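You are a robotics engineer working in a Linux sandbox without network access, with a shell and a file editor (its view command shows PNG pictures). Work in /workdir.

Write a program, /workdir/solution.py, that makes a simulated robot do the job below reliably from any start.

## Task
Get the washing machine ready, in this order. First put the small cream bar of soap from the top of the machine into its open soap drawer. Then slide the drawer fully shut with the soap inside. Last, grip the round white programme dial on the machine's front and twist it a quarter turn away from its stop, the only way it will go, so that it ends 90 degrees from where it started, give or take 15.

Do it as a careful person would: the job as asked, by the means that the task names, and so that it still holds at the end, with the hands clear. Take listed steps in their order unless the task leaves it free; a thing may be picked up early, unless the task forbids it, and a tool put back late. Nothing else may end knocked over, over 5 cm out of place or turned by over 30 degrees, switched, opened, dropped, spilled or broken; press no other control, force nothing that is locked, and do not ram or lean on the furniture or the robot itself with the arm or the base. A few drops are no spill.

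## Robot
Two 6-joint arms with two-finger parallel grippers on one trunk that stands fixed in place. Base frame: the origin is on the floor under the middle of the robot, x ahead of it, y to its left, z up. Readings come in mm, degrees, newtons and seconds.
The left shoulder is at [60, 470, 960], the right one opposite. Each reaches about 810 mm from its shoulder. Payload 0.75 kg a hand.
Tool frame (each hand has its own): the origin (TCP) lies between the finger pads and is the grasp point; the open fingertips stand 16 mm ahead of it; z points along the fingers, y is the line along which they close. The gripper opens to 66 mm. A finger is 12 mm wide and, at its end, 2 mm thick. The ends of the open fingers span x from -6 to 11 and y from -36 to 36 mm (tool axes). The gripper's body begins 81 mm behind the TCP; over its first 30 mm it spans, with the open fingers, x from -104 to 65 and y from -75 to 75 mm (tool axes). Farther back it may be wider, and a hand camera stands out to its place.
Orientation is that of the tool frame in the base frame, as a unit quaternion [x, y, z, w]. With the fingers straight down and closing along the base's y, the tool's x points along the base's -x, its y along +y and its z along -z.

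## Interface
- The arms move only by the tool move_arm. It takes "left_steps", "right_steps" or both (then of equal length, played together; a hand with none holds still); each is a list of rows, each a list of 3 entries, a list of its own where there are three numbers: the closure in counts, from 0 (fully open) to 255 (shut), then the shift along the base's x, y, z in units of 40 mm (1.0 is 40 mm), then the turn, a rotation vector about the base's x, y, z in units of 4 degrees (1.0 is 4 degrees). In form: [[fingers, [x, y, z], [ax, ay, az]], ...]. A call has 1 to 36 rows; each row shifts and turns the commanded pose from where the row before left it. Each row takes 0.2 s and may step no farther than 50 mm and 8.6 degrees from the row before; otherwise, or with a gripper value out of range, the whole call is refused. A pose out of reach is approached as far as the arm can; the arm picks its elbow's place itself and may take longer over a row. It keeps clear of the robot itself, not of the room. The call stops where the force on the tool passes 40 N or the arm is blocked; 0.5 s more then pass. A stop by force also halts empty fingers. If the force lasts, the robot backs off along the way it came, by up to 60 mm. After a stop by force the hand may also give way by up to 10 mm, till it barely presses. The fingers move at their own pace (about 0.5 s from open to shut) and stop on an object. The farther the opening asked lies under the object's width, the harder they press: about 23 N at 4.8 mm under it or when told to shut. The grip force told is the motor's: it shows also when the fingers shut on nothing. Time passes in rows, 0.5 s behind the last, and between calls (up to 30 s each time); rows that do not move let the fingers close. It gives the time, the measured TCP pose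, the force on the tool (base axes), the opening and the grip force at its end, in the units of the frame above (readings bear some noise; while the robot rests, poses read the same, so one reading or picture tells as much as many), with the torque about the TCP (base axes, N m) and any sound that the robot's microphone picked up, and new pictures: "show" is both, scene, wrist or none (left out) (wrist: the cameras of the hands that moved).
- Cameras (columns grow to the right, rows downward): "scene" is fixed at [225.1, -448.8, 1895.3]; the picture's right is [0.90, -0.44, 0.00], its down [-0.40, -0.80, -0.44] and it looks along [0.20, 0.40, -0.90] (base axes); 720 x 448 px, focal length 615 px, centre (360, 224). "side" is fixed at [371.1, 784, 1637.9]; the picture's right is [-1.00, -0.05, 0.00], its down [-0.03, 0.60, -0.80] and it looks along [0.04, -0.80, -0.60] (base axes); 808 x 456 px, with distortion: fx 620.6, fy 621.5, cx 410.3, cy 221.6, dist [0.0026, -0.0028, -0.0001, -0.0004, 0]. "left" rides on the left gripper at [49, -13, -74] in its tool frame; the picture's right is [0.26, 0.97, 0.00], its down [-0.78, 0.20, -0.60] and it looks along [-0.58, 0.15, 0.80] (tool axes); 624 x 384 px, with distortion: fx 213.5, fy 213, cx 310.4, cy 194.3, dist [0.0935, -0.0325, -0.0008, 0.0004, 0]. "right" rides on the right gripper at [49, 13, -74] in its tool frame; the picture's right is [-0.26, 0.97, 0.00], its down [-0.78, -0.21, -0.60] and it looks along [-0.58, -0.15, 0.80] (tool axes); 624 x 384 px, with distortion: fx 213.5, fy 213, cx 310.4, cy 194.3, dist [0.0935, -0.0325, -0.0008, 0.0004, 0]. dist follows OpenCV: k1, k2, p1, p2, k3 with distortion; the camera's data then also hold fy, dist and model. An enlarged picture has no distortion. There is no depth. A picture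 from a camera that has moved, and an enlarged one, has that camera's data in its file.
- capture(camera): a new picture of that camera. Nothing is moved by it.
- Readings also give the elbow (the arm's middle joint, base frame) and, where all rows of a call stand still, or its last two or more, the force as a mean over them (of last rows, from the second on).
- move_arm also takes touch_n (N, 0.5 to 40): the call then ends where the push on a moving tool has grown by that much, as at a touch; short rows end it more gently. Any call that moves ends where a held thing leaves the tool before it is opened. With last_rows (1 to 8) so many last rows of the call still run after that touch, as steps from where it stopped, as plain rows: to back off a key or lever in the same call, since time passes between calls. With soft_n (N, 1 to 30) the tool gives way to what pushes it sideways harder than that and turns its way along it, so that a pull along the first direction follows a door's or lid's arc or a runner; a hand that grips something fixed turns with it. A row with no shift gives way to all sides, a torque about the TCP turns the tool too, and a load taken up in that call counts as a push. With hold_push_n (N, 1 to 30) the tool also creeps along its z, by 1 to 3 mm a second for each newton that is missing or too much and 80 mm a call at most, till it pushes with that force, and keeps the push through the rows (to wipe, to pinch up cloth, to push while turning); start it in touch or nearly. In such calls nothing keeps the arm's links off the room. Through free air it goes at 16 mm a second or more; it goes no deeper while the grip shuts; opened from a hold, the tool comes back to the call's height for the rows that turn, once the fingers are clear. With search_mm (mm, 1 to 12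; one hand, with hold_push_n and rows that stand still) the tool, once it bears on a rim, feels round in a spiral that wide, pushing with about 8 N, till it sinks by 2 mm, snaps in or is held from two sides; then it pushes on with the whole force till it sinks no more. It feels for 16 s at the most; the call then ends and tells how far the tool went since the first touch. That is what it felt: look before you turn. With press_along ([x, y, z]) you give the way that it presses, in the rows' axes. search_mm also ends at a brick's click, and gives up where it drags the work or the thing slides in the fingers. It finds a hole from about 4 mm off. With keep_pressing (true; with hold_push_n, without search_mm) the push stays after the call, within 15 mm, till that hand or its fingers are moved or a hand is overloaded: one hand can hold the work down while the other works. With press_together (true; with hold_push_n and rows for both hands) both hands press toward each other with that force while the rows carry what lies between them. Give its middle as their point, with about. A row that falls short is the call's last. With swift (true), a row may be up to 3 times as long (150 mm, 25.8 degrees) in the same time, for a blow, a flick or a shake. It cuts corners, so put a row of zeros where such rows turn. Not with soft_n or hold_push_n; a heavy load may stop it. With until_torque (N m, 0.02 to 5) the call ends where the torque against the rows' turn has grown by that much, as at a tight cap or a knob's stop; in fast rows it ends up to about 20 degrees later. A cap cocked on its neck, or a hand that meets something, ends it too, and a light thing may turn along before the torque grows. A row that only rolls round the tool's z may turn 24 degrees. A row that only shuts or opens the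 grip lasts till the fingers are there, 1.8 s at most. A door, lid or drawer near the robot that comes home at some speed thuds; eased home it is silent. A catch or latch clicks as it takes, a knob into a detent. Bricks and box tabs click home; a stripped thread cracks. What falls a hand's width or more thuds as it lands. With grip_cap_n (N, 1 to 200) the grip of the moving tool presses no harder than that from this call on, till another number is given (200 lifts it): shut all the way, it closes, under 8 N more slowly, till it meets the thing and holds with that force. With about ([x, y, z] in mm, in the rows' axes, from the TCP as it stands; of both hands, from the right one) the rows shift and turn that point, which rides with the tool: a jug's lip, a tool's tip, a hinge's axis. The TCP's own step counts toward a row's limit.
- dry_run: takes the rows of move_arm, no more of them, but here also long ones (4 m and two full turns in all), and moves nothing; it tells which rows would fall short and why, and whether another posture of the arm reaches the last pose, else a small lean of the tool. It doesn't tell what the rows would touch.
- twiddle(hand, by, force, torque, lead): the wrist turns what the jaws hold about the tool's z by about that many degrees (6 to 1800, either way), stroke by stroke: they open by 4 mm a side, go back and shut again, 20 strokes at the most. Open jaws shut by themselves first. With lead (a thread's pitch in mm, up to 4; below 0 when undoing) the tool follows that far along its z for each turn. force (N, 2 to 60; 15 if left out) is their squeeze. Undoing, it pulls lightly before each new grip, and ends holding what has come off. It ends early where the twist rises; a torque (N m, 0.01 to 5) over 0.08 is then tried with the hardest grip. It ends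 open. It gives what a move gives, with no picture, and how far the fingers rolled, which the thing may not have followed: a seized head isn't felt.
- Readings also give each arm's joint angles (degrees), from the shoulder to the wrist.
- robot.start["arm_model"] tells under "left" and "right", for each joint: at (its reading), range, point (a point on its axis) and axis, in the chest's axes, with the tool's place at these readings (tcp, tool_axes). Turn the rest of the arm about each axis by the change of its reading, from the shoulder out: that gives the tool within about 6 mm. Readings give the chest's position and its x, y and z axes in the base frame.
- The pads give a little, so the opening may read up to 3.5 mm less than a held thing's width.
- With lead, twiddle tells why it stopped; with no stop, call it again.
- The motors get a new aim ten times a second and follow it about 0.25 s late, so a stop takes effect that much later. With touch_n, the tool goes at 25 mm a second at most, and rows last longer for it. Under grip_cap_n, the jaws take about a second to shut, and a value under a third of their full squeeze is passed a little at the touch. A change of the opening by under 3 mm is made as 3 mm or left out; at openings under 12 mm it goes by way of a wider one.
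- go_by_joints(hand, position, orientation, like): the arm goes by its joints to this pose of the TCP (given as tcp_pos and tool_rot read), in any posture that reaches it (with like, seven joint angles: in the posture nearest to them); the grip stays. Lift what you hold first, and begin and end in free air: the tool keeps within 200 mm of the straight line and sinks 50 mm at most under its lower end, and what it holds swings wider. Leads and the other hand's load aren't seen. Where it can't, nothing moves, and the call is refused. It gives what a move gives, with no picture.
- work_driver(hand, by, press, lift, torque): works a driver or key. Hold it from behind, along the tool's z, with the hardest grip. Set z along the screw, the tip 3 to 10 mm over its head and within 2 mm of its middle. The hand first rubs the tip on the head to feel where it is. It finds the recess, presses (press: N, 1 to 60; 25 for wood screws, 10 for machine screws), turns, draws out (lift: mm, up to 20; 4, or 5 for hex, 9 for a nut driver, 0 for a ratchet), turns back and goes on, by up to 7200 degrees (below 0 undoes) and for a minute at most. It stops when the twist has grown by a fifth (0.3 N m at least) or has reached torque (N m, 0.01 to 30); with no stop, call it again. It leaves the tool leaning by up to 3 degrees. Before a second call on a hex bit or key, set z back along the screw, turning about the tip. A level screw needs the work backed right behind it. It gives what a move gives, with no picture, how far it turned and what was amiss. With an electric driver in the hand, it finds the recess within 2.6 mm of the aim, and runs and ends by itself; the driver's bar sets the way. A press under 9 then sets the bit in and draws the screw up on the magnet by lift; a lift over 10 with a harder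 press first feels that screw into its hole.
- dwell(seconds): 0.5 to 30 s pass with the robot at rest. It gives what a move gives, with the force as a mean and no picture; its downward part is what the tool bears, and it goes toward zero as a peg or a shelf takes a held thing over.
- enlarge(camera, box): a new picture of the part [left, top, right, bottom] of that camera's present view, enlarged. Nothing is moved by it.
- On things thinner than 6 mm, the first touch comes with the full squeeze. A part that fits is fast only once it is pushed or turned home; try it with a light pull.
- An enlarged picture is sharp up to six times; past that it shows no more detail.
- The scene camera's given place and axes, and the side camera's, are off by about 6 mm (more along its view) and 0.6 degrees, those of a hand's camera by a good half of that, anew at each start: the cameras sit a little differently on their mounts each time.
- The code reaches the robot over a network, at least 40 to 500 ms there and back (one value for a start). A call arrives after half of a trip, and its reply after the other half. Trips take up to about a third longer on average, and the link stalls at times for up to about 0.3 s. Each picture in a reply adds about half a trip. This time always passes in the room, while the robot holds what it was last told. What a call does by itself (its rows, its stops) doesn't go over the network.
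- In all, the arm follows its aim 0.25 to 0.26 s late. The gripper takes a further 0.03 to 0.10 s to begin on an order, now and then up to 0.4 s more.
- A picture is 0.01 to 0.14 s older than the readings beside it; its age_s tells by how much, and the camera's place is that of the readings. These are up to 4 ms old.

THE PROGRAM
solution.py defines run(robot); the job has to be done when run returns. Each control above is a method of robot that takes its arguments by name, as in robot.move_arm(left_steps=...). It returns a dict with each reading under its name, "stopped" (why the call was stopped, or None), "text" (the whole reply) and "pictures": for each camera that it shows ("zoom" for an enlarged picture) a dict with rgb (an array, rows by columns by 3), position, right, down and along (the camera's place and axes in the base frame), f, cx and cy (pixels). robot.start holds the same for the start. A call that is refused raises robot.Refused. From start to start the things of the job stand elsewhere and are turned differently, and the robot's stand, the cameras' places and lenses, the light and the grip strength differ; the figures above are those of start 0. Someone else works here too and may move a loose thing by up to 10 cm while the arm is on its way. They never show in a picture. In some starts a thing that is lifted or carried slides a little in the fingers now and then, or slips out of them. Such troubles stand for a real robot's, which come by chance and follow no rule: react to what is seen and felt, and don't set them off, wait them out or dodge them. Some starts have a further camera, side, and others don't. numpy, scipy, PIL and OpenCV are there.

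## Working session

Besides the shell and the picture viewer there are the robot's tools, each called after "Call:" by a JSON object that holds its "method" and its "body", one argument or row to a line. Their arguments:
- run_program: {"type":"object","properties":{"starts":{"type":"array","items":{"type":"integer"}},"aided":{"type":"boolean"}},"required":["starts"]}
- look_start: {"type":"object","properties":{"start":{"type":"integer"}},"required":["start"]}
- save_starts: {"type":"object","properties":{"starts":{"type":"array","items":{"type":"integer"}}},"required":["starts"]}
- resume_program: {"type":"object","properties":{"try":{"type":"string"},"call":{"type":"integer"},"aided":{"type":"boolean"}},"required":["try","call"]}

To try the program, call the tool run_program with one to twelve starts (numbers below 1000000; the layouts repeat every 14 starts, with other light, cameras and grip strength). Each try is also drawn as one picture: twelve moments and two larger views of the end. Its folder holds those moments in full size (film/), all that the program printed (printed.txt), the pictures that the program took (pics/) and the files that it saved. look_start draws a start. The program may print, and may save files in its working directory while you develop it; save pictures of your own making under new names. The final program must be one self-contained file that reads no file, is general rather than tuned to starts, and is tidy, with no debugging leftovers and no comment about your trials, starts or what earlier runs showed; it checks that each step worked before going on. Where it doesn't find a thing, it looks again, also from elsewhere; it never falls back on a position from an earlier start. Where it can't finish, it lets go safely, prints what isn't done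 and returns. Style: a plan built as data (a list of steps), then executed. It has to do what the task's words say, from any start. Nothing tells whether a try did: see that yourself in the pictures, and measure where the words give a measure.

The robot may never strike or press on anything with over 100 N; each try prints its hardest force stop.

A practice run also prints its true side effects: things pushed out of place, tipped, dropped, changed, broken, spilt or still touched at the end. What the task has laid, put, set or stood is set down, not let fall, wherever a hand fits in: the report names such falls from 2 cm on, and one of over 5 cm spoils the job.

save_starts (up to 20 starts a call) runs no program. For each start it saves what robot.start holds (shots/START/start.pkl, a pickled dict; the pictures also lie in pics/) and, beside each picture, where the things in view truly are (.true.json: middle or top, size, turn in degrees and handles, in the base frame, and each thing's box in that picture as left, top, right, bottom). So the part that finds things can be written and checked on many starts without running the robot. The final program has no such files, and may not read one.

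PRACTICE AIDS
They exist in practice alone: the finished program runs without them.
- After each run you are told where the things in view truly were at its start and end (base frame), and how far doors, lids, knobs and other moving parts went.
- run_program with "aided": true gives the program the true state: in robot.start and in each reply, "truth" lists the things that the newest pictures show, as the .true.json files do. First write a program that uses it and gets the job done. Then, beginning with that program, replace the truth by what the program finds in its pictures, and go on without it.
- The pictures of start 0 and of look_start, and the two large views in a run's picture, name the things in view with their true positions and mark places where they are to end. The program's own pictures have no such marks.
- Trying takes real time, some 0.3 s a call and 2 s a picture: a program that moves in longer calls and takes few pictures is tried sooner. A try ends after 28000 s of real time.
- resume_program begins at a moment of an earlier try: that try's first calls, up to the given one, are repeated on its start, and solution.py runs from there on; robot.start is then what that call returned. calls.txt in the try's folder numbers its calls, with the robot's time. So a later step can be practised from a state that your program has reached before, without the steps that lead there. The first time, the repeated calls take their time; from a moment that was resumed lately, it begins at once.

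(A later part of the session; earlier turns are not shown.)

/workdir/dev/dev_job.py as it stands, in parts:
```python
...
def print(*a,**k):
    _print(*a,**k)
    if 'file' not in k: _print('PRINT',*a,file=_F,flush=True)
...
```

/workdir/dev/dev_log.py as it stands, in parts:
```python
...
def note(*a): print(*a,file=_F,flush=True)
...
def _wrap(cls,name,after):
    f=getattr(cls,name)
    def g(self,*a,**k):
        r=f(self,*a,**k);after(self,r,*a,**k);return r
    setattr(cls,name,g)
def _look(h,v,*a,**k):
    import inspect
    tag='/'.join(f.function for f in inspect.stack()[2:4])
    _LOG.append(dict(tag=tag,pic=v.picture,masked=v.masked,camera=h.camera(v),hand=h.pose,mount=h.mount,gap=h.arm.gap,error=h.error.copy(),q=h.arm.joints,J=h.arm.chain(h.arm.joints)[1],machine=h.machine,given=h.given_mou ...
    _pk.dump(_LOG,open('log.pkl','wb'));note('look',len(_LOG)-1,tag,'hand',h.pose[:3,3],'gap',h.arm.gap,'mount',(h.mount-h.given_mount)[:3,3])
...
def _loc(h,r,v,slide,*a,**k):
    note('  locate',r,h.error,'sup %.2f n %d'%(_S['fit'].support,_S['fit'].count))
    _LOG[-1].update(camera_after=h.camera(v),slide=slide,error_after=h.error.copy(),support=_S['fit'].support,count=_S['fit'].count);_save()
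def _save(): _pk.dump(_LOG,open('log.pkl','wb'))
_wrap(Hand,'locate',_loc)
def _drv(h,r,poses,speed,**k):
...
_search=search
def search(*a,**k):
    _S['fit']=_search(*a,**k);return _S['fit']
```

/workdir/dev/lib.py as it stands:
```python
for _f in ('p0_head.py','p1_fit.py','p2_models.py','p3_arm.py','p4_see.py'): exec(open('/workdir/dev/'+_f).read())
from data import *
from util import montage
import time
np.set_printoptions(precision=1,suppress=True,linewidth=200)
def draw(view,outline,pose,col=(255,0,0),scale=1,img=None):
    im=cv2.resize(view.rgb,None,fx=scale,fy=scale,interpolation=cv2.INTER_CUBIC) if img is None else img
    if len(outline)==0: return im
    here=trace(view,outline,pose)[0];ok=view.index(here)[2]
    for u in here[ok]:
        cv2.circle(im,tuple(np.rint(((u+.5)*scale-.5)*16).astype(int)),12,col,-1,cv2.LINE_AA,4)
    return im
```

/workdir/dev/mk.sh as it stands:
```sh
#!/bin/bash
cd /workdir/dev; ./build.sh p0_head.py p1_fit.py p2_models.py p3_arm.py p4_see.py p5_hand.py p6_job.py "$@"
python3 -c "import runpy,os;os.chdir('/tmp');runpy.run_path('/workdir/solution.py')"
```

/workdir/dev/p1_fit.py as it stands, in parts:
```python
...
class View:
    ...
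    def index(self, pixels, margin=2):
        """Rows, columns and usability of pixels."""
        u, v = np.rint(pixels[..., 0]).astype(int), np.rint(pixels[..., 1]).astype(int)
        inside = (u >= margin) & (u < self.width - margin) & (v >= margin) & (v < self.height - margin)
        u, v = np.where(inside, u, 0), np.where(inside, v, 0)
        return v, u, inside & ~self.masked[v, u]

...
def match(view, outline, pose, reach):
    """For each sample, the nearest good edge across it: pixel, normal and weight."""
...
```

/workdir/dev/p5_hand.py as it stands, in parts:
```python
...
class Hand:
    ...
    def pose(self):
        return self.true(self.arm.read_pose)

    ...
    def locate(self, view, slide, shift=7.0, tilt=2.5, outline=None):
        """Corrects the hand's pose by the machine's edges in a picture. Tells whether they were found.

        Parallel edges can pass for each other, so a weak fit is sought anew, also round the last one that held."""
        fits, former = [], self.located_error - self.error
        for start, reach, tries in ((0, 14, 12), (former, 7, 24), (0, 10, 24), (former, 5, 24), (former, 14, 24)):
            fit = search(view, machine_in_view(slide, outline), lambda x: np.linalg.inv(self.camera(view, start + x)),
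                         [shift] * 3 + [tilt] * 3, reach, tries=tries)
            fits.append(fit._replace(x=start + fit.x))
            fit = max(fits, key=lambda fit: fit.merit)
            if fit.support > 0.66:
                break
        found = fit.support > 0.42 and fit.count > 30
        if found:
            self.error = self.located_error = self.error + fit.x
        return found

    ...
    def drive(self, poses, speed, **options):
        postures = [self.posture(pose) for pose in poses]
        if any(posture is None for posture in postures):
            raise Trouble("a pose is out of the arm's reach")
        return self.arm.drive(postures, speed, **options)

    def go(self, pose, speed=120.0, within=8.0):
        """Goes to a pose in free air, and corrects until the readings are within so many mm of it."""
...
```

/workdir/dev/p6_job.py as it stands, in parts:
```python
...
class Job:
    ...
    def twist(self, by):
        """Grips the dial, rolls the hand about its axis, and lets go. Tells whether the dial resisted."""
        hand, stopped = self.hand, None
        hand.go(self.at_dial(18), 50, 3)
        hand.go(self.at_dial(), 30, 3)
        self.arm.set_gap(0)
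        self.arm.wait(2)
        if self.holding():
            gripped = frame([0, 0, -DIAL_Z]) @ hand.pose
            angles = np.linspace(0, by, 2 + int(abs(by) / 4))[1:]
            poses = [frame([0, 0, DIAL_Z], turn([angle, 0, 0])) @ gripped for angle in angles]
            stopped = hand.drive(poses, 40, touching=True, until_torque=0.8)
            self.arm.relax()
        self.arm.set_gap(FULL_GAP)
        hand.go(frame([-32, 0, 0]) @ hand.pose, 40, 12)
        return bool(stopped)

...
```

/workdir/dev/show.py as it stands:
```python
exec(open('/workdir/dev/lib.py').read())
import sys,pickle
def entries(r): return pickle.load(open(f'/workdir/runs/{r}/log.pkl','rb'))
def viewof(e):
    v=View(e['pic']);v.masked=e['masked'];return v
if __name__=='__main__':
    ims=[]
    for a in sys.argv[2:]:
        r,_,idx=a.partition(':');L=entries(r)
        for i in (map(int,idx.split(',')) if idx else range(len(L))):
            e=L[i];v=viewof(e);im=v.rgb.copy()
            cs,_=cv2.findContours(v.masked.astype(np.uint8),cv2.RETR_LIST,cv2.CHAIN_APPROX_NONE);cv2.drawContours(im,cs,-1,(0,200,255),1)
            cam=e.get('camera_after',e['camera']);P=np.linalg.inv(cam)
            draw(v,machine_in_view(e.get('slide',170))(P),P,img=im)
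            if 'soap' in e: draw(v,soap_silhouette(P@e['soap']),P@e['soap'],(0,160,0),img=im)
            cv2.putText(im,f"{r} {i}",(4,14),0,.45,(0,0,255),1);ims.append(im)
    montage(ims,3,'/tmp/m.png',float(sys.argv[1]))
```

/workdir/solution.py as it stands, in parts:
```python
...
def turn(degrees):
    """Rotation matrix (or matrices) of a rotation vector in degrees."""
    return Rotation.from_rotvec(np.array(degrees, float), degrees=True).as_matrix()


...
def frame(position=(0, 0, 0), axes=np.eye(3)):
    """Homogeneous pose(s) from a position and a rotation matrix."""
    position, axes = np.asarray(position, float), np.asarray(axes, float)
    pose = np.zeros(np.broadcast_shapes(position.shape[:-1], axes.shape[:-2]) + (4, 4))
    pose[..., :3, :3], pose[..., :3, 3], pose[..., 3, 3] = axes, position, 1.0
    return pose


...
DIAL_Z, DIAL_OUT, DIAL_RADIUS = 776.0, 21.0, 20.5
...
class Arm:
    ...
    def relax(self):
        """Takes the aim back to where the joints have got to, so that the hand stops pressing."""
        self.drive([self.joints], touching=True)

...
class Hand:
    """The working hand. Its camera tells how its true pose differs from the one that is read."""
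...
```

Call:
{"method": "run_program", "body": {
  "starts": [4015,2013,107,3001]
}}

```text
start 4015: the program ran to its end; ended at 162 s after 89 calls; force stops 0; side effects: none; picture: runs/047_start4015/film.png
truly, at the start (base frame, mm): guest soap middle [609.0, -338.0, 860.0], turned 165.0 degrees; washing machine soap drawer middle [387.0, -34.0, 770.0], slid to 170.0 (shut 0.0, open 200.0); washing machine program dial middle [466.0, -215.0, 776.0], turned to 0.0 degrees (shut 0.0, open 315.0); washing powder cup middle [635.0, -122.0, 905.0], turned -90.0 degrees
truly, at the end (base frame, mm): guest soap middle [572.0, 20.0, 777.0], turned 0.0 degrees; washing machine soap drawer middle [557.0, -34.0, 770.0], slid to -0.0 (shut 0.0, open 200.0); washing machine program dial middle [466.0, -215.0, 776.0], turned to 90.2 degrees (shut 0.0, open 315.0); washing machine power button middle [474.0, -370.0, 760.0], slid to -0.0 (shut 0.0, open 2.0); washing powder cup middle [635.0, -122.0, 905.0], turned -90.0 degrees; washing machine start button middle [474.0, -475.0, 760.0], slid to -0.0 (shut 0.0, open 2.0)
truly, parts that move: washing machine soap drawer slides from 0 (shut) to 200 (open) mm: 170 at the start, -0 to 170 on the way, -0 at the end; washing machine program dial turns from 0 (shut) to 315 (open) degrees: 0 at the start, 0 to 91.4 on the way, 90.2 at the end; washing machine power button slides from 0 (shut) to 2 (open) mm: -0 at the start, -0 to -0 on the way, -0 at the end; washing machine start button slides from 0 (shut) to 2 (open) mm: -0 at the start, -0 to -0 on the way, -0 at the end; washing machine door turns from 0 (shut) to 130 (open) degrees: 0 at the start, 0 to 0 on the way, 0 at the end
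The soap is in the drawer, the drawer is shut and the dial is turned.

start 2013: the program ran to its end; ended at 180 s after 87 calls; force stops 0; side effects: none; picture: runs/047_start2013/film.png
truly, at the start (base frame, mm): guest soap middle [609.0, -338.0, 860.0], turned 165.0 degrees; washing machine soap drawer middle [387.0, -34.0, 770.0], slid to 170.0 (shut 0.0, open 200.0); washing machine program dial middle [466.0, -215.0, 776.0], turned to 0.0 degrees (shut 0.0, open 315.0); washing powder cup middle [635.0, -122.0, 905.0], turned -90.0 degrees
truly, at the end (base frame, mm): guest soap middle [566.0, 9.0, 751.0], turned -3.0 degrees; washing machine soap drawer middle [557.0, -34.0, 770.0], slid to -0.0 (shut 0.0, open 200.0); washing machine program dial middle [466.0, -215.0, 776.0], turned to 89.7 degrees (shut 0.0, open 315.0); washing machine power button middle [474.0, -370.0, 760.0], slid to -0.0 (shut 0.0, open 2.0); washing powder cup middle [635.0, -122.0, 905.0], turned -90.0 degrees; washing machine start button middle [474.0, -475.0, 760.0], slid to -0.0 (shut 0.0, open 2.0)
truly, parts that move: washing machine soap drawer slides from 0 (shut) to 200 (open) mm: 170 at the start, -0 to 170 on the way, -0 at the end; washing machine program dial turns from 0 (shut) to 315 (open) degrees: 0 at the start, 0 to 92.2 on the way, 89.7 at the end; washing machine power button slides from 0 (shut) to 2 (open) mm: -0 at the start, -0 to -0 on the way, -0 at the end; washing machine start button slides from 0 (shut) to 2 (open) mm: -0 at the start, -0 to -0 on the way, -0 at the end; washing machine door turns from 0 (shut) to 130 (open) degrees: 0 at the start, 0 to 0 on the way, 0 at the end
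The soap is in the drawer, the drawer is shut and the dial is turned.

start 107: the program ran to its end; ended at 178 s after 82 calls; force stops 1, the hardest at 40 N; side effects: none; picture: runs/047_start107/film.png
truly, at the start (base frame, mm): guest soap middle [643.0, -168.0, 860.0], turned 143.0 degrees; washing machine soap drawer middle [437.0, 16.0, 770.0], slid to 170.0 (shut 0.0, open 200.0); washing machine program dial middle [516.0, -165.0, 776.0], turned to 0.0 degrees (shut 0.0, open 315.0); washing machine power button middle [524.0, -320.0, 760.0], slid to -0.0 (shut 0.0, open 2.0); washing machine start button middle [524.0, -425.0, 760.0], slid to -0.0 (shut 0.0, open 2.0); washing powder cup middle [685.0, -59.0, 905.0], turned -90.0 degrees
truly, at the end (base frame, mm): guest soap middle [618.0, 59.0, 751.0], turned 0.0 degrees; washing machine soap drawer middle [607.0, 16.0, 770.0], slid to -0.0 (shut 0.0, open 200.0); washing machine program dial middle [516.0, -165.0, 776.0], turned to 90.6 degrees (shut 0.0, open 315.0); washing machine power button middle [524.0, -320.0, 760.0], slid to -0.0 (shut 0.0, open 2.0); washing powder cup middle [685.0, -59.0, 905.0], turned -90.0 degrees; washing machine start button middle [524.0, -425.0, 760.0], slid to -0.0 (shut 0.0, open 2.0)
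truly, parts that move: washing machine soap drawer slides from 0 (shut) to 200 (open) mm: 170 at the start, -0 to 170.5 on the way, -0 at the end; washing machine program dial turns from 0 (shut) to 315 (open) degrees: 0 at the start, 0 to 90.6 on the way, 90.6 at the end; washing machine power button slides from 0 (shut) to 2 (open) mm: -0 at the start, -0 to -0 on the way, -0 at the end; washing machine start button slides from 0 (shut) to 2 (open) mm: -0 at the start, -0 to -0 on the way, -0 at the end; washing machine door turns from 0 (shut) to 130 (open) degrees: 0 at the start, 0 to 0 on the way, 0 at the end
The soap is in the drawer, the drawer is shut and the dial is turned.

start 3001: the program ran to its end; ended at 181 s after 89 calls; force stops 0; side effects: none; picture: runs/047_start3001/film.png
truly, at the start (base frame, mm): guest soap middle [644.0, -184.0, 860.0], turned -34.0 degrees; washing machine soap drawer middle [387.0, 15.0, 770.0], slid to 170.0 (shut 0.0, open 200.0); washing machine program dial middle [466.0, -165.0, 776.0], turned to 0.0 degrees (shut 0.0, open 315.0); washing powder cup middle [635.0, 72.0, 905.0], turned -90.0 degrees; washing machine power button middle [474.0, -320.0, 760.0], slid to -0.0 (shut 0.0, open 2.0); washing machine start button middle [474.0, -425.0, 760.0], slid to -0.0 (shut 0.0, open 2.0)
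truly, at the end (base frame, mm): guest soap middle [563.0, 59.0, 751.0], turned -172.0 degrees; washing machine soap drawer middle [557.0, 15.0, 770.0], slid to -0.0 (shut 0.0, open 200.0); washing machine program dial middle [466.0, -165.0, 776.0], turned to 89.6 degrees (shut 0.0, open 315.0); washing machine power button middle [474.0, -320.0, 760.0], slid to -0.0 (shut 0.0, open 2.0); washing machine start button middle [474.0, -425.0, 760.0], slid to -0.0 (shut 0.0, open 2.0); washing powder cup middle [635.0, 72.0, 905.0], turned -90.0 degrees
truly, parts that move: washing machine soap drawer slides from 0 (shut) to 200 (open) mm: 170 at the start, -0 to 170 on the way, -0 at the end; washing machine program dial turns from 0 (shut) to 315 (open) degrees: 0 at the start, 0 to 92.3 on the way, 89.6 at the end; washing machine power button slides from 0 (shut) to 2 (open) mm: -0 at the start, -0 to -0 on the way, -0 at the end; washing machine start button slides from 0 (shut) to 2 (open) mm: -0 at the start, -0 to -0 on the way, -0 at the end; washing machine drum turns from 0 (shut) to 120 (open) degrees: 0 at the start, 0 to 0 on the way, 0 at the end; washing machine door turns from 0 (shut) to 130 (open) degrees: 0 at the start, 0 to 0 on the way, 0 at the end
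The soap is in the drawer, the drawer is shut and the dial is turned.
```

```bash
cd /workdir/runs/047_start107; cat printed.txt; cut -c1-200 calls.txt | sed -n 1,100p; ls film
```

```text
The soap is in the drawer, the drawer is shut and the dial is turned.
1 4.3 s move_arm
2 7.8 s move_arm
3 8.0 s capture
4 15.4 s move_arm
5 15.7 s capture
6 19.0 s move_arm
7 19.2 s capture
8 22.1 s capture
9 27.0 s move_arm
10 27.1 s capture
11 30.3 s move_arm
12 30.5 s capture
13 33.5 s move_arm
14 33.7 s capture
15 35.6 s move_arm
16 36.7 s move_arm
17 38.4 s move_arm
18 41.2 s move_arm
19 47.5 s move_arm
20 47.6 s capture
21 48.6 s move_arm
22 52.2 s move_arm
23 52.4 s capture
24 53.4 s move_arm
25 56.0 s move_arm
26 56.2 s capture
27 57.1 s move_arm
28 65.0 s move_arm
29 66.3 s move_arm
30 67.6 s move_arm
31 67.8 s capture
32 68.7 s move_arm
33 76.0 s move_arm
34 77.5 s move_arm
35 80.6 s move_arm
36 81.9 s move_arm
37 83.2 s move_arm
38 83.4 s capture
39 88.9 s move_arm
40 89.1 s capture
41 95.4 s move_arm
42 97.1 s move_arm
43 99.0 s move_arm
44 104.5 s move_arm
45 105.4 s move_arm
46 106.3 s move_arm
47 107.3 s move_arm
48 108.2 s move_arm
49 109.0 s move_arm
50 109.9 s move_arm
51 110.8 s move_arm
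52 111.7 s move_arm
53 112.6 s move_arm
54 113.5 s move_arm
55 114.4 s move_arm
56 115.2 s move_arm
57 116.1 s move_arm
58 117.0 s move_arm
59 117.9 s move_arm
60 118.8 s move_arm
61 119.7 s move_arm
62 120.6 s move_arm
63 121.5 s move_arm
64 124.2 s move_arm
65 125.9 s move_arm
66 129.8 s move_arm
67 130.0 s capture
68 137.5 s move_arm
69 137.8 s capture
70 143.9 s move_arm
71 144.1 s capture
72 149.2 s move_arm
73 151.1 s move_arm
74 152.6 s move_arm
75 153.7 s move_arm
76 160.1 s move_arm
77 161.2 s move_arm
78 162.5 s move_arm
79 164.6 s move_arm
80 168.9 s move_arm
81 169.0 s capture
82 177.5 s move_arm
00_0s.png
01_8s.png
02_22s.png
03_33s.png
04_47s.png
05_65s.png
06_89s.png
07_105s.png
08_117s.png
09_138s.png
10_160s.png
11_178s.png
```

View /workdir/runs/047_start107/film.png

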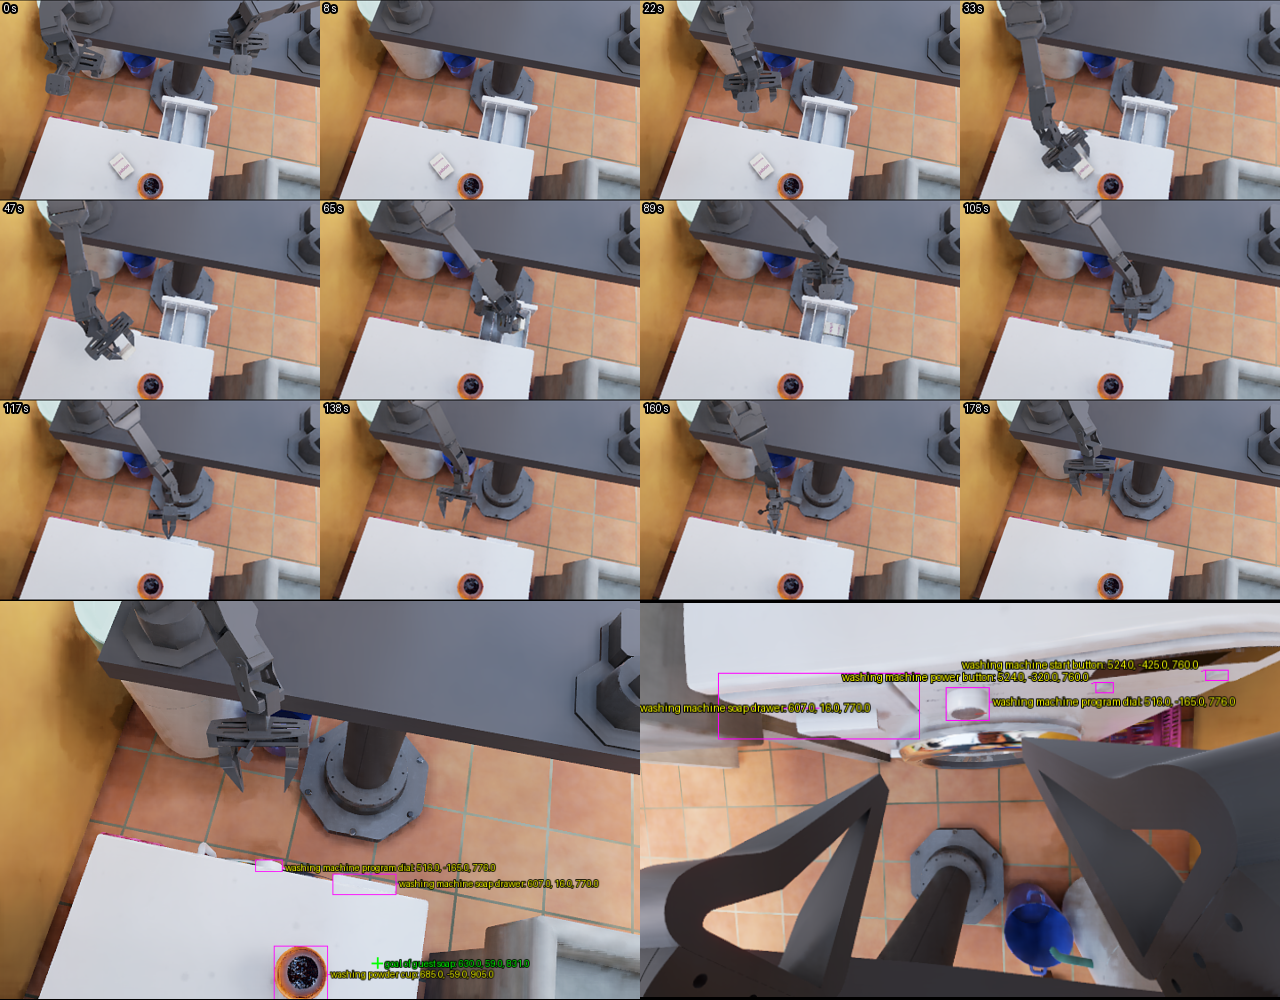

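```bash
cd /workdir/dev; cp ../solution.py final_047.py; python3 - <<'EOF'
s=open('dev_log.py').read()
s=s.replace("""    note('  locate',r,h.error,'sup %.2f n %d'%(_S['fit'].support,_S['fit'].count))
""","""    fs=_FITS[_S.get('mark',0):];_S['fit']=max(fs,key=lambda f:f.merit)
    note('  locate',r,h.error,'sup %.2f n %d'%(_S['fit'].support,_S['fit'].count),[(round(float(f.merit)),round(float(f.support),2)) for f in fs])
""")
s=s.replace("_wrap(Hand,'locate',_loc)","""_FITS=[]
_locate=Hand.locate
def _marked(*a,**k):
    _S['mark']=len(_FITS);return _locate(*a,**k)
Hand.locate=_marked
_wrap(Hand,'locate',_loc)""")
s=s.replace("_S['fit']=_search(*a,**k);return","_S['fit']=_search(*a,**k);_FITS.append(_S['fit']);return")
s=s.replace("if k!='fit'","if k not in('fit','mark')")
open('dev_log.py','w').write(s)
EOF
./mk.sh dev_log.py dev_job.py; ls ../runs/047_start107/pics
```

```text
000_left.json
000_left.png
000_right.json
000_right.png
000_scene.json
000_scene.png
000_side.json
000_side.png
004_scene.json
004_scene.png
007_right.json
007_right.png
009_right.json
009_right.png
010_scene.json
010_scene.png
012_right.json
012_right.png
015_right.json
015_right.png
018_right.json
018_right.png
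026_right.json
026_right.png
029_right.json
029_right.png
033_right.json
033_right.png
039_right.json
039_right.png
048_right.json
048_right.png
051_right.json
051_right.png
083_right.json
083_right.png
086_right.json
086_right.png
088_right.json
088_right.png
101_right.json
101_right.png
```

Call:
{"method": "run_program", "body": {
  "starts": [107],
  "aided": true
}}

```text
start 107: the program ran to its end; ended at 193 s after 90 calls; force stops 1, the hardest at 40 N; side effects: none; picture: runs/048_start107/film.png
truly, at the start (base frame, mm): guest soap middle [643.0, -168.0, 860.0], turned 143.0 degrees; washing machine soap drawer middle [437.0, 16.0, 770.0], slid to 170.0 (shut 0.0, open 200.0); washing machine program dial middle [516.0, -165.0, 776.0], turned to 0.0 degrees (shut 0.0, open 315.0); washing machine power button middle [524.0, -320.0, 760.0], slid to -0.0 (shut 0.0, open 2.0); washing machine start button middle [524.0, -425.0, 760.0], slid to -0.0 (shut 0.0, open 2.0); washing powder cup middle [685.0, -59.0, 905.0], turned -90.0 degrees
truly, at the end (base frame, mm): guest soap middle [621.0, 59.0, 751.0], turned 0.0 degrees; washing machine soap drawer middle [607.0, 16.0, 770.0], slid to -0.0 (shut 0.0, open 200.0); washing machine program dial middle [516.0, -165.0, 776.0], turned to 90.4 degrees (shut 0.0, open 315.0); washing machine power button middle [524.0, -320.0, 760.0], slid to -0.0 (shut 0.0, open 2.0); washing powder cup middle [685.0, -59.0, 905.0], turned -90.0 degrees; washing machine start button middle [524.0, -425.0, 760.0], slid to -0.0 (shut 0.0, open 2.0)
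truly, parts that move: washing machine soap drawer slides from 0 (shut) to 200 (open) mm: 170 at the start, -0 to 173.3 on the way, -0 at the end; washing machine program dial turns from 0 (shut) to 315 (open) degrees: 0 at the start, 0 to 90.4 on the way, 90.4 at the end; washing machine power button slides from 0 (shut) to 2 (open) mm: -0 at the start, -0 to -0 on the way, -0 at the end; washing machine start button slides from 0 (shut) to 2 (open) mm: -0 at the start, -0 to -0 on the way, -0 at the end; washing machine door turns from 0 (shut) to 130 (open) degrees: 0 at the start, 0 to 0 on the way, 0 at the end
The soap is in the drawer, the drawer is shut and the dial is turned.
```

```bash
cd /workdir/dev; grep -v inch ../runs/048_start107/dev.txt | cut -c1-250; python3 show.py 1 048_start107:5,6,7,8,9,10
```

```text
== find the washing machine
  find_slide 170.0
  obstacles [[158.0, 106.0, 39.0]]
== see what stands on it
  drive [ -60.   40. 1020.] err [ -2.1   4.6 -10.6] 0.7 deg q [40. 26. 64.  1. 77. -6.] F [-15. -14.  -5.] st 544 t 15.7  
look 0 look_round/attempt hand [ -62.1   44.6 1009.4] gap 65.9 mount [ 0.5  2.7 -3.1]
  locate True [-5.4  1.5  4.5  4.5  1.2 -1.7] sup 0.79 n 282 [(138, 0.79)]
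  obstacles [[162.0, 107.0, 39.0], [364.0, -197.0, 52.0]]
== take the soap
  drive [ -60.  -30. 1020.] err [ 0.6 -0.8  4.1] 0.7 deg q [37. 18. 75. -9. 75. 21.] F [17. 13.  4.] st 515 t 19.3  
look 1 find_soap/take_soap hand [ -59.4  -30.8 1024.1] gap 65.9 mount [ 0.5  2.7 -2.8]
  locate True [-9.1  0.7  0.9  5.1 -0.4 -1.5] sup 0.70 n 252 [(100, 0.7)]
  spot (array([119.,  -1.]), np.float64(51.4), array([ 0.1,  0. , -0. ])) lastfit 0.46 n 82 true (array([117.,  -3., 860.]), 53.0, 0)
  touch take pitch 39 skew 0 d 658 rel 25 st 553 room 16
  drive [ 69.8 -62.7 969.2] err [ 0.4 -1.2 -3.8] 0.6 deg q [ 18.  30.  72.  23.  51. -47.] F [-18.  -6.  -1.] st 523 t 25.4  
look 2 see_soap_again/close_in hand [ 70.1 -63.9 965.4] gap 65.9 mount [ 0.5  2.7 -2.8]
  spot (array([107.7,   6. ]), np.float64(54.0), array([ 7.3, -0.2, -0.2])) lastfit 0.74 n 73 true (array([117.,  -3., 860.]), 53.0, 0)
  touch take pitch 39 skew 0 d 651 rel 26 st 548 room 12
  drive [ 80.5 -31.4 908.8] err [-1.6  0.1 -2.1] 0.2 deg q [ 21.  38.  70.  26.  44. -51.] F [-18.  -7.   1.] st 529 t 29.0  
look 3 see_soap_again/close_in hand [ 78.9 -31.3 906.7] gap 65.9 mount [ 0.5  2.6 -2.7]
  spot (array([106.4,   6.1]), np.float64(54.4), array([-1.1, -0.3,  0.2])) lastfit 0.47 n 66 true (array([117.,  -3., 860.]), 53.0, 0)
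  drive [ 97.   -7.  871.5] err [-1.3  1.1 -0.2] 0.5 deg q [ 22.  46.  62.  25.  44. -49.] F [-20.  -9.   2.] st 546 t 32.1  
look 4 see_soap_again/close_in hand [ 95.7  -5.8 871.3] gap 65.9 mount [ 0.5  2.6 -2.7]
  spot (array([107. ,   5.1]), np.float64(54.8), array([ 0.5,  0.1, -0. ])) lastfit 0.79 n 58 true (array([117.,  -3., 860.]), 53.0, 0)
  grip [-3.5 -0.  18.5] ang 50.9 gap 47.0 28.9
  drive [ 89.  -15.2 902.7] err [ 0.2 -2.1 -3.4] 0.8 deg q [ 22.  42.  64.  24.  46. -49.] F [20.  9. -4.] st 541 t 37.0  
== put the soap into the drawer
  drive [ 60.  -5. 912.] err [-0.5  1.3  2.2] 0.8 deg q [31. 36. 71. -7. 44.  6.] F [21. 11. -1.] st 527 t 39.9  
  drive [ 60.  10. 945.] err [ 1.2  0.2 -2.2] 1.2 deg q [ 26.  42.  54.  16.  62. 139.] F [-24. -11.  -5.] st 560 t 46.2  
look 5 see_hold/g hand [ 61.2  10.2 942.8] gap 47.0 mount [ 0.5  2.6 -2.7]
  hold [-3.5 -0.  18.5] sup 0.79 ang 50.9 soap est [ 65.   15.9 925.4] true (array([ 73.,  13., 926.]), 59.0, 69)
  drive [-84.7 205.  915. ] err [-1.6 -0.8  0.5] 0.1 deg q [ 49.  44.  56.  16.  54. 127.] F [-18. -20.  -3.] st 561 t 51.1  
look 6 see_hold/g hand [-86.3 204.2 915.5] gap 47.0 mount [ 0.5  2.6 -2.7]
  hold [-3.5 -0.  18.5] sup 0.46 ang 50.9 soap est [-83.3 211.5 898.5] true (array([-78., 209., 901.]), 89.0, 71)
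  locate True [-4.3 -2.9  9.7  4.7  1.5 -2.7] sup 0.64 n 147 [(50, 0.64), (50, 0.64), (50, 0.64), (49, 0.64), (50, 0.64)]
  drive [-84.7 215.3 893.4] err [0.7 0.  1.6] 0.2 deg q [ 50.  47.  56.  15.  50. 126.] F [-11. -14.   2.] st 561 t 58.1  
look 7 see_hold/g hand [-84.  215.3 895.1] gap 47.0 mount [ 0.5  2.6 -2.7]
  hold [-3.5 -0.  18.5] sup 0.58 ang 50.9 soap est [-80.7 222.8 878.1] true (array([-80., 224., 878.]), -90.0, 71)
  locate True [-4.2 -2.6 10.1  4.5  1.6 -2.8] sup 0.58 n 138 [(38, 0.58), (38, 0.58), (38, 0.58), (38, 0.58), (38, 0.58)]
  drive [-84.7 215.3 835.7] err [-0.5  0.8 -1.1] 0.2 deg q [ 52.  54.  53.   9.  50. 131.] F [-15. -21.   2.] st 566 t 66.3  
look 8 see_hold/g hand [-85.2 216.1 834.6] gap 47.0 mount [ 0.5  2.6 -2.7]
  hold [-3.4  0.3 18. ] sup 0.85 ang 50.9 soap est [-81.6 221.7 817.6] true (array([-82., 224., 816.]), -90.0, 65)
  locate True [-3.9 -1.7  9.4  4.9  1.8 -3. ] sup 0.65 n 114 [(40, 0.65), (40, 0.65), (40, 0.65), (40, 0.65), (40, 0.65)]
  drive [-84.7 215.3 800.1] err [-1.  -1.   2.2] 0.1 deg q [ 52.  56.  54.   8.  47. 130.] F [6. 5. 7.] st 566 t 74.4  
  drive [-84.7 215.3 900. ] err [ 1.8 -1.4 -2.6] 0.6 deg q [ 51.  48.  52.  12.  55. 129.] F [-3. -2. -7.] st 568 t 79.0  
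  drive [-84.7 215.  900. ] err [-0.7  0.2 -2.3] 0.5 deg q [ 51.  48.  52.  11.  55. 129.] F [20. 24. -0.] st 567 t 81.6  
look 9 soap_in_drawer/stow_soap hand [-85.4 215.2 897.7] gap 65.9 mount [ 0.5  2.6 -2.7]
  locate True [-3.7 -2.5 10.2  4.9  1.9 -2.7] sup 0.66 n 166 [(60, 0.66)]
  find_slide 173.0
  drawer True 173.0 true 173.3 (array([-78., 224., 751.]), -90.0, 0)
  tray True
== shut the drawer
  drive [-202.  140.  886.] err [-3.1 -0.9  2.7] 1.5 deg q [62. 36. 72. -8. 71. 50.] F [10. 19. -3.] st 528 t 87.1  
look 10 shut_drawer/attempt hand [-205.1  139.1  888.7] gap 65.9 mount [ 0.5  2.6 -2.7]
  locate True [-8.8  0.5  3.4  4.3  2.5 -2.5] sup 0.57 n 255 [(69, 0.57), (69, 0.57), (69, 0.57), (69, 0.57), (69, 0.57)]
  drive [-202.  140.  851.] err [1.4 1.  0.1] 0.3 deg q [62. 39. 73. -9. 68. 52.] F [2. 5. 5.] st 520 t 95.7  
  drive [-202.  140.  806.] err [-0.1 -2.5  1.1] 0.3 deg q [62. 42. 76. -9. 62. 53.] F [3. 4. 5.] st 515 t 97.6  
  drive [-40. 140. 806.] err [-4.5  3.8 -2.8] 0.8 deg q [ 58.  51.  83. -95.  40. 119.] F [-10. -12.   6.] st 489 t 103.2  
    reply {'heard': 'click'}
  drive [-45.5 140.6 883.7] err [ 4.3 -3.4 -3.5] 0.4 deg q [ 58.  41.  85. -86.  41. 107.] F [10. 15. -8.] st 484 t 121.9  
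  drive [-70.  60. 930.] err [ 3.  -5.8  2.2] 0.8 deg q [ 45.  24.  85. -13.  48.  18.] F [10. 11. -3.] st 485 t 127.5  
look 11 shut_drawer/attempt hand [-67.   54.2 932.2] gap 65.9 mount [ 0.5  2.6 -2.7]
  locate True [-7.5  2.1  3.4  3.9  1.  -2.4] sup 0.69 n 106 [(41, 0.69)]
  find_slide 3.0
  drawer True 3.0 true -0.0 (array([ 95., 224., 751.]), -90.0, 0)
== turn the dial a quarter turn
  drive [-69.8  -0.  808.5] err [-2.9  0.3 -3. ] 1.6 deg q [  52.   36.  113. -105.   43.  -41.] F [2. 2. 4.] st 381 t 134.9  
look 12 turn_dial/attempt hand [-72.8   0.3 805.5] gap 65.9 mount [ 0.5  2.6 -2.7]
  locate True [-10.8 -15.5  -7.6   4.4   2.4  -2.5] sup 0.66 n 110 [(36, 0.66), (37, 0.66), (36, 0.66), (36, 0.65), (37, 0.66)]
  drive [-52.2  -0.  776.3] err [-1.2  3.   0.8] 1.2 deg q [  54.   50.  107. -122.   63.  -24.] F [-6. -8. 10.] st 408 t 140.7  
look 13 see_dial/turn_dial hand [-53.4   3.  777.1] gap 65.9 mount [ 0.5  2.6 -2.7]
  locate True [ -6.4 -19.3  -9.4   3.1   3.   -3.4] sup 0.63 n 107 [(33, 0.63), (33, 0.63), (33, 0.63), (33, 0.63), (33, 0.63)]
  dial -0.8240559306929356 true 0.0
  drive [-38.2  -0.  776.3] err [ 0.4 -1.4 -0.5] 0.3 deg q [  53.   51.  105. -123.   62.  -24.] F [-7. -8.  8.] st 413 t 146.1  
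  drive [-20.2  -0.  776.3] err [-0.1 -0.2  0.9] 0.3 deg q [  51.   51.  103. -125.   61.  -25.] F [-9. -8.  9.] st 424 t 147.8  
    reply {'heard': 'click', 'stopped in row 27 (right hand)': 'the force on the tool passed its limit at 40 N (the readings are from after the stop); the commanded pose is now the measured one'}
  drive [-19.7  -0.3 774.8] err [-5.4  0.8 -1.5] 12.2 deg q [  45.   56.  108. -154.   75.   68.] F [-2.  1. -3.] st 408 t 156.4 stopped in row 27 (right hand): the force on the tool passed its limit at 40 N (the readin ['heard: click']
  drive [-57.3   0.7 772.7] err [-0.3 -1.7 -3.1] 1.2 deg q [  48.   55.  114. -151.   78.   67.] F [  6.   6. -15.] st 381 t 160.9  
  drive [-52.2  -0.  776.3] err [0.9 1.3 1. ] 0.8 deg q [  54.   49.  108. -123.   63.  -23.] F [-2. -4. -8.] st 405 t 165.0  
look 14 see_dial/turn_dial hand [-51.4   1.3 777.2] gap 65.9 mount [ 0.5  2.6 -2.7]
  locate True [ -5.7 -19.6  -8.7   3.    3.2  -3.5] sup 0.65 n 116 [(40, 0.65), (40, 0.65), (40, 0.65), (40, 0.65), (40, 0.65)]
  dial 78.87336456893956 true 77.4
  drive [-38.2  -0.  776.3] err [-0.8  0.6 -3.5] 0.5 deg q [  53.   51.  105. -124.   63.  -24.] F [-6. -7.  9.] st 413 t 170.6  
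  drive [-38.2  -0.  776.3] err [-2.1 -2.7 -2.1] 0.6 deg q [  53.   51.  106. -124.   63.  -23.] F [  7.  10. -12.] st 413 t 171.9  
  drive [-38.2  -0.  776.3] err [ 1.2 -0.9  1.2] 0.4 deg q [  53.   51.  105. -123.   63.  -24.] F [-7. -8.  8.] st 413 t 173.2  
  drive [-20.2  -0.  776.3] err [ 0.6 -0.5  0.6] 0.3 deg q [  51.   52.  102. -125.   61.  -24.] F [-9. -9.  8.] st 423 t 174.9  
  drive [-19.1  -1.5 776. ] err [-0.5  0.6 -0.1] 0.6 deg q [  50.   52.  104. -129.   61.  -12.] F [ 1.  5. -9.] st 417 t 179.2  
    reply {'heard': 'click'}
  drive [-51.7  -1.1 776.1] err [ 0.8 -0.6 -0.7] 0.1 deg q [  53.   50.  109. -127.   64.  -10.] F [  8.   9. -13.] st 399 t 183.9  
  drive [-52.2  -0.  776.3] err [-0.5  0.6  1.8] 0.4 deg q [  55.   50.  108. -122.   64.  -23.] F [-4. -5. -4.] st 405 t 185.4  
look 15 see_dial/turn_dial hand [-52.7   0.6 778.1] gap 65.6 mount [ 0.5  2.6 -2.7]
  locate True [ -5.6 -19.8  -8.7   3.    3.3  -3.5] sup 0.62 n 116 [(38, 0.62), (38, 0.62), (38, 0.62), (38, 0.62), (38, 0.62)]
  dial 91.84983858852053 true 90.4
== take the hand away
  drive [-110.  -30.  960.] err [-1.7  0.3 -1.6] 2.7 deg q [  49.    7.  107.  -34.   43. -125.] F [ 5.  8. -4.] st 399 t 192.8  
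PRINT The soap is in the drawer, the drawer is shut and the dial is turned.
```

View /tmp/m.png

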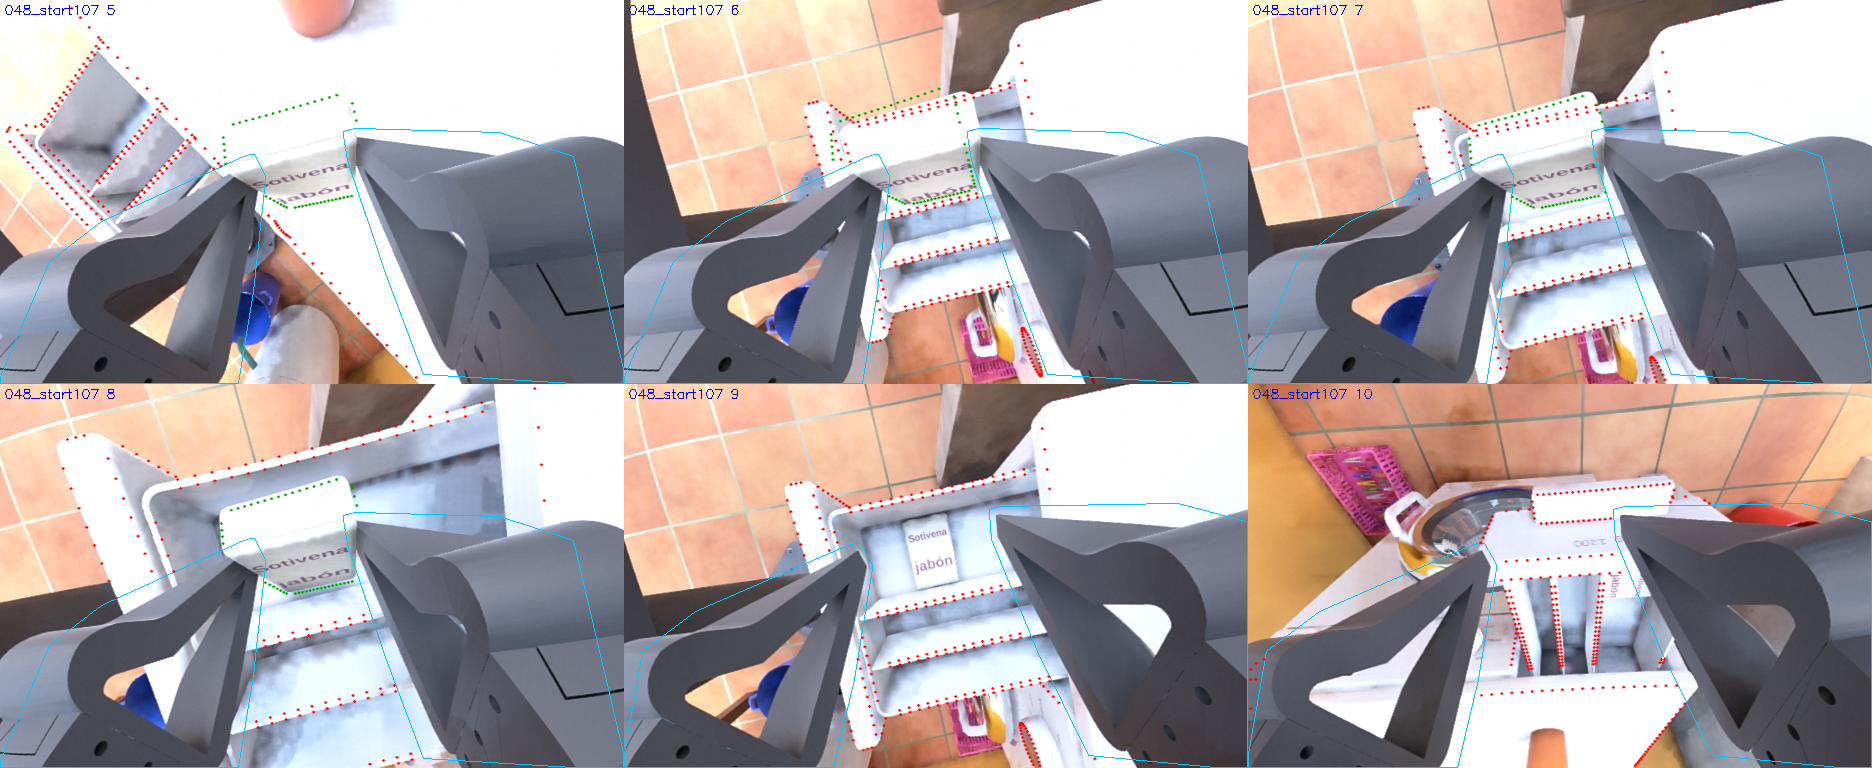

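```bash
cd /workdir/runs; grep -c "passed its limit" 0[2-4]*/dev.txt | grep -v ":0"; for f in 0[2-4]*/dev.txt; do python3 - "$f" <<'EOF'
import sys,re
L=open(sys.argv[1]).read().split('== turn the dial')
if len(L)>1:
    d=[l for l in L[1].split('\n') if l.startswith('  drive')]
    for i,l in enumerate(d):
        m=re.match(r'  drive \[\s*(-?[\d.]+)',l)
        if i and abs(float(m.group(1))+20)<4 and d[i-1].startswith('  drive [-20.2') and not l.startswith('  drive [-20.2  -0.  776.3]'):
            print(sys.argv[1][:14].ljust(14),re.sub(r'\s+',' ',d[i-1][d[i-1].index('q ['):d[i-1].index(' st ')]),'->',re.sub(r'\s+',' ',l[l.index('err'):l.index(' st ')]))
EOF
done
```

```text
035_start107/dev.txt:1
048_start107/dev.txt:2
021_start103/d q [ 55. 49. 113. -116. 64. -17.] F [-8. -9. 9.] -> err [ 3.5 -1.8 -0.6] 1.9 deg q [ 49. 57. 117. -145. 85. 88.] F [12. 1. 5.]
021_start105/d q [ 50. 51. 104. -122. 61. -23.] F [-8. -6. 8.] -> err [-2.1 2.7 -2.2] 2.7 deg q [ 43. 58. 109. -155. 80. 83.] F [-2. -2. 6.]
021_start107/d q [ 51. 52. 102. -123. 60. -26.] F [-8. -9. 8.] -> err [-6.5 1.3 -0.8] 2.5 deg q [ 44. 58. 108. -158. 78. 82.] F [-22. -15. 17.]
021_start113/d q [ 56. 49. 111. -121. 65. -20.] F [-6. -7. 9.] -> err [-2.5 -0.3 0.4] 1.4 deg q [ 49. 57. 116. -151. 85. 84.] F [-13. -12. 15.]
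021_start115/d q [ 49. 51. 106. -120. 59. -23.] F [-7. -8. 9.] -> err [ 1.7 -2.3 -1.5] 2.5 deg q [ 42. 57. 111. -155. 78. 85.] F [ 6. -1. 6.]
021_start119/d q [ 50. 51. 103. -121. 60. -24.] F [-8. -7. 8.] -> err [-1.5 -0.9 3. ] 1.9 deg q [ 44. 58. 108. -153. 78. 82.] F [-19. -14. 17.]
021_start122/d q [ 50. 51. 105. -123. 60. -23.] F [-8. -7. 8.] -> err [-1.7 1.4 1.6] 3.0 deg q [ 42. 58. 110. -157. 80. 84.] F [-4. -4. 10.]
021_start127/d q [ 56. 49. 110. -117. 64. -22.] F [-7. -8. 9.] -> err [-2.8 0.4 1.1] 1.7 deg q [ 50. 56. 116. -148. 83. 84.] F [-14. -11. 15.]
021_start143/d q [ 49. 50. 106. -121. 59. -23.] F [-1. -2. -8.] -> err [ 1.4 -0.9 -3.4] 2.7 deg q [ 41. 57. 112. -156. 79. 86.] F [15. 3. 2.]
021_start157/d q [ 49. 50. 106. -121. 59. -23.] F [-8. -6. 9.] -> err [ 2.3 -4.2 0. ] 1.7 deg q [ 42. 58. 111. -154. 78. 85.] F [ 1. -5. 7.]
021_start158/d q [ 56. 49. 112. -121. 65. -16.] F [ 5. 9. -13.] -> err [-3. 1.2 -1.4] 2.6 deg q [ 50. 58. 116. -152. 87. 88.] F [ 3. -0. 6.]
021_start159/d q [ 56. 48. 113. -114. 64. -17.] F [-8. -8. 9.] -> err [ 3.8 -1.9 1.5] 2.4 deg q [ 50. 57. 117. -144. 85. 90.] F [ 5. -6. 10.]
035_start1006/ q [ 46. 48. 112. -130. 61. -14.] F [-9. -8. 9.] -> err [-2.9 1.5 0.7] 1.6 deg q [ 39. 57. 115. -159. 83. 89.] F [-10. -4. 14.]
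035_start107/d q [ 51. 52. 102. -125. 61. -25.] F [-8. -8. 9.] -> err [-6.1 0.7 -1.2] 1.4 deg q [ 44. 58. 107. -157. 79. 81.] F [-21. -11. 16.]
035_start2013/ q [ 50. 46. 121. -122. 66. -14.] F [-8. -8. 9.] -> err [ 3.6 -3.7 3.5] 1.7 deg q [ 41. 56. 125. -152. 90. 88.] F [12. 1. 7.]
035_start2014/ q [ 45. 48. 113. -133. 63. -11.] F [-9. -7. 9.] -> err [-3.6 0.3 -1. ] 1.6 deg q [ 38. 58. 115. -160. 85. 91.] F [-11. -6. 14.]
035_start2018/ q [ 42. 51. 105. -135. 55. -20.] F [-8. -6. 8.] -> err [-2.4 0.2 -1.6] 0.7 deg q [ 35. 59. 107. -166. 75. 84.] F [-14. -8. 12.]
036_start107/d q [ 50. 52. 103. -125. 61. -25.] F [-9. -8. 9.] -> err [-6.1 1.6 -1.5] 1.1 deg q [ 44. 58. 107. -156. 79. 80.] F [-26. -14. 18.]
036_start159/d q [ 56. 49. 113. -114. 64. -17.] F [-8. -8. 9.] -> err [ 3.7 -1.2 1.7] 0.8 deg q [ 50. 56. 117. -143. 84. 87.] F [6. 0. 7.]
036_start2013/ q [ 50. 46. 122. -122. 67. -14.] F [-8. -6. 8.] -> err [ 4. -2.7 3.2] 0.9 deg q [ 42. 55. 125. -149. 89. 87.] F [ 2. -2. 9.]
036_start2015/ q [ 50. 51. 104. -121. 60. -24.] F [ 8. 10. -13.] -> err [ 0.3 -1.2 1.6] 2.2 deg q [ 43. 59. 109. -154. 80. 84.] F [ 1. -4. 9.]
038_start1003/ q [ 50. 52. 103. -125. 61. -24.] F [-9. -9. 9.] -> err [-6.3 4. -3.6] 1.9 deg q [ 44. 58. 108. -157. 77. 80.] F [-18. -10. 13.]
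038_start20/de q [ 57. 49. 112. -117. 64. -17.] F [-8. -8. 9.] -> err [-0.4 -1.4 -0.3] 1.1 deg q [ 51. 58. 116. -147. 85. 88.] F [-3. -6. 11.]
038_start3001/ q [ 56. 49. 112. -114. 65. -18.] F [-7. -8. 8.] -> err [ 4.5 -4.2 4. ] 1.0 deg q [ 50. 58. 116. -143. 85. 88.] F [-2. -5. 15.]
044_start1000/ q [ 57. 48. 112. -118. 63. -17.] F [-7. -8. 8.] -> err [-0.4 0.8 -1.3] 1.4 deg q [ 51. 57. 116. -146. 84. 87.] F [ 1. -1. 7.]
044_start255/d q [ 49. 50. 106. -121. 59. -23.] F [-8. -7. 8.] -> err [ 1.6 -2.7 -1.2] 1.6 deg q [ 43. 57. 110. -151. 77. 83.] F [ 2. -3. 7.]
044_start257/d q [ 56. 49. 113. -115. 65. -16.] F [-8. -8. 9.] -> err [ 4.1 -1.5 1.1] 0.9 deg q [ 50. 57. 117. -143. 85. 88.] F [ 8. -2. 9.]
044_start265/d q [ 50. 51. 103. -119. 59. -26.] F [-10. -9. 9.] -> err [-0.2 -1.1 3.1] 1.4 deg q [ 44. 56. 109. -149. 74. 80.] F [-13. -10. 15.]
044_start279/d q [ 50. 51. 104. -122. 61. -24.] F [-7. -7. 8.] -> err [ 0. -1.8 0.7] 0.6 deg q [ 44. 58. 109. -152. 78. 82.] F [-8. -8. 9.]
044_start3001/ q [ 55. 48. 114. -118. 63. -16.] F [-8. -8. 10.] -> err [ 3.2 -3.5 3.6] 0.5 deg q [ 49. 56. 118. -145. 84. 88.] F [-1. -4. 10.]
046_start4015/ q [ 50. 46. 121. -122. 66. -15.] F [-8. -7. 10.] -> err [ 2.8 -4.5 2.8] 1.1 deg q [ 42. 54. 126. -150. 87. 88.] F [ 8. -1. 7.]
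048_start107/d q [ 51. 51. 103. -125. 61. -25.] F [-9. -8. 9.] -> err [-5.4 0.8 -1.5] 12.2 deg q [ 45. 56. 108. -154. 75. 68.] F [-2. 1. -3.]
048_start107/d q [ 51. 52. 102. -125. 61. -24.] F [-9. -9. 8.] -> err [-0.5 0.6 -0.1] 0.6 deg q [ 50. 52. 104. -129. 61. -12.] F [ 1. 5. -9.]
```

```bash
cd /workdir/dev; python3 - <<'EOF'
def sub(f,a,b):
    s=open(f).read();assert s.count(a)==1,(f,a,s.count(a));open(f,'w').write(s.replace(a,b))
sub('p6_job.py','''        """Grips the dial, rolls the hand about its axis, and lets go. Tells whether the dial resisted."""
''','''        """Grips the dial, rolls the hand about its axis, and lets go. Tells whether the dial resisted.

        The roll goes in stages, each from where the dial has led the hand, so that no load builds up."""
''')
sub('p6_job.py','''            gripped = frame([0, 0, -DIAL_Z]) @ hand.pose
            angles = np.linspace(0, by, 2 + int(abs(by) / 4))[1:]
            poses = [frame([0, 0, DIAL_Z], turn([angle, 0, 0])) @ gripped for angle in angles]
            stopped = hand.drive(poses, 40, touching=True, until_torque=0.8)
            self.arm.relax()
''','''            pivot = np.array([0, 0, DIAL_Z])
            gripped = frame(-pivot) @ hand.pose
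            for angles in np.array_split(np.linspace(0, by, 2 + int(abs(by) / 4))[1:], 1 + int(abs(by) / 35)):
                poses = [frame(pivot, turn([angle, 0, 0])) @ gripped for angle in angles]
                if stopped := hand.drive(poses, 40, touching=True, until_torque=0.8):
                    break
                pivot = pivot + hand.pose[:3, 3] - poses[-1][:3, 3]
            self.arm.relax()
''')
sub('p5_hand.py','''        for start, reach, tries in ((0, 14, 12), (former, 7, 24), (0, 10, 24), (former, 5, 24), (former, 14, 24)):
''','''        for start, reach, enough in ((0, 14, 0.66), (former, 7, 0.6), (0, 10, 0.55), (former, 5, 0.5), (former, 14, 0)):
''')
sub('p5_hand.py','reach, tries=tries)','reach, tries=20)')
sub('p5_hand.py','fit.support > 0.66:','fit.support > enough:')
EOF
./mk.sh; awk 'length>120' ../solution.py; ./mk.sh dev_log.py dev_job.py
```

```text
(no output)
```

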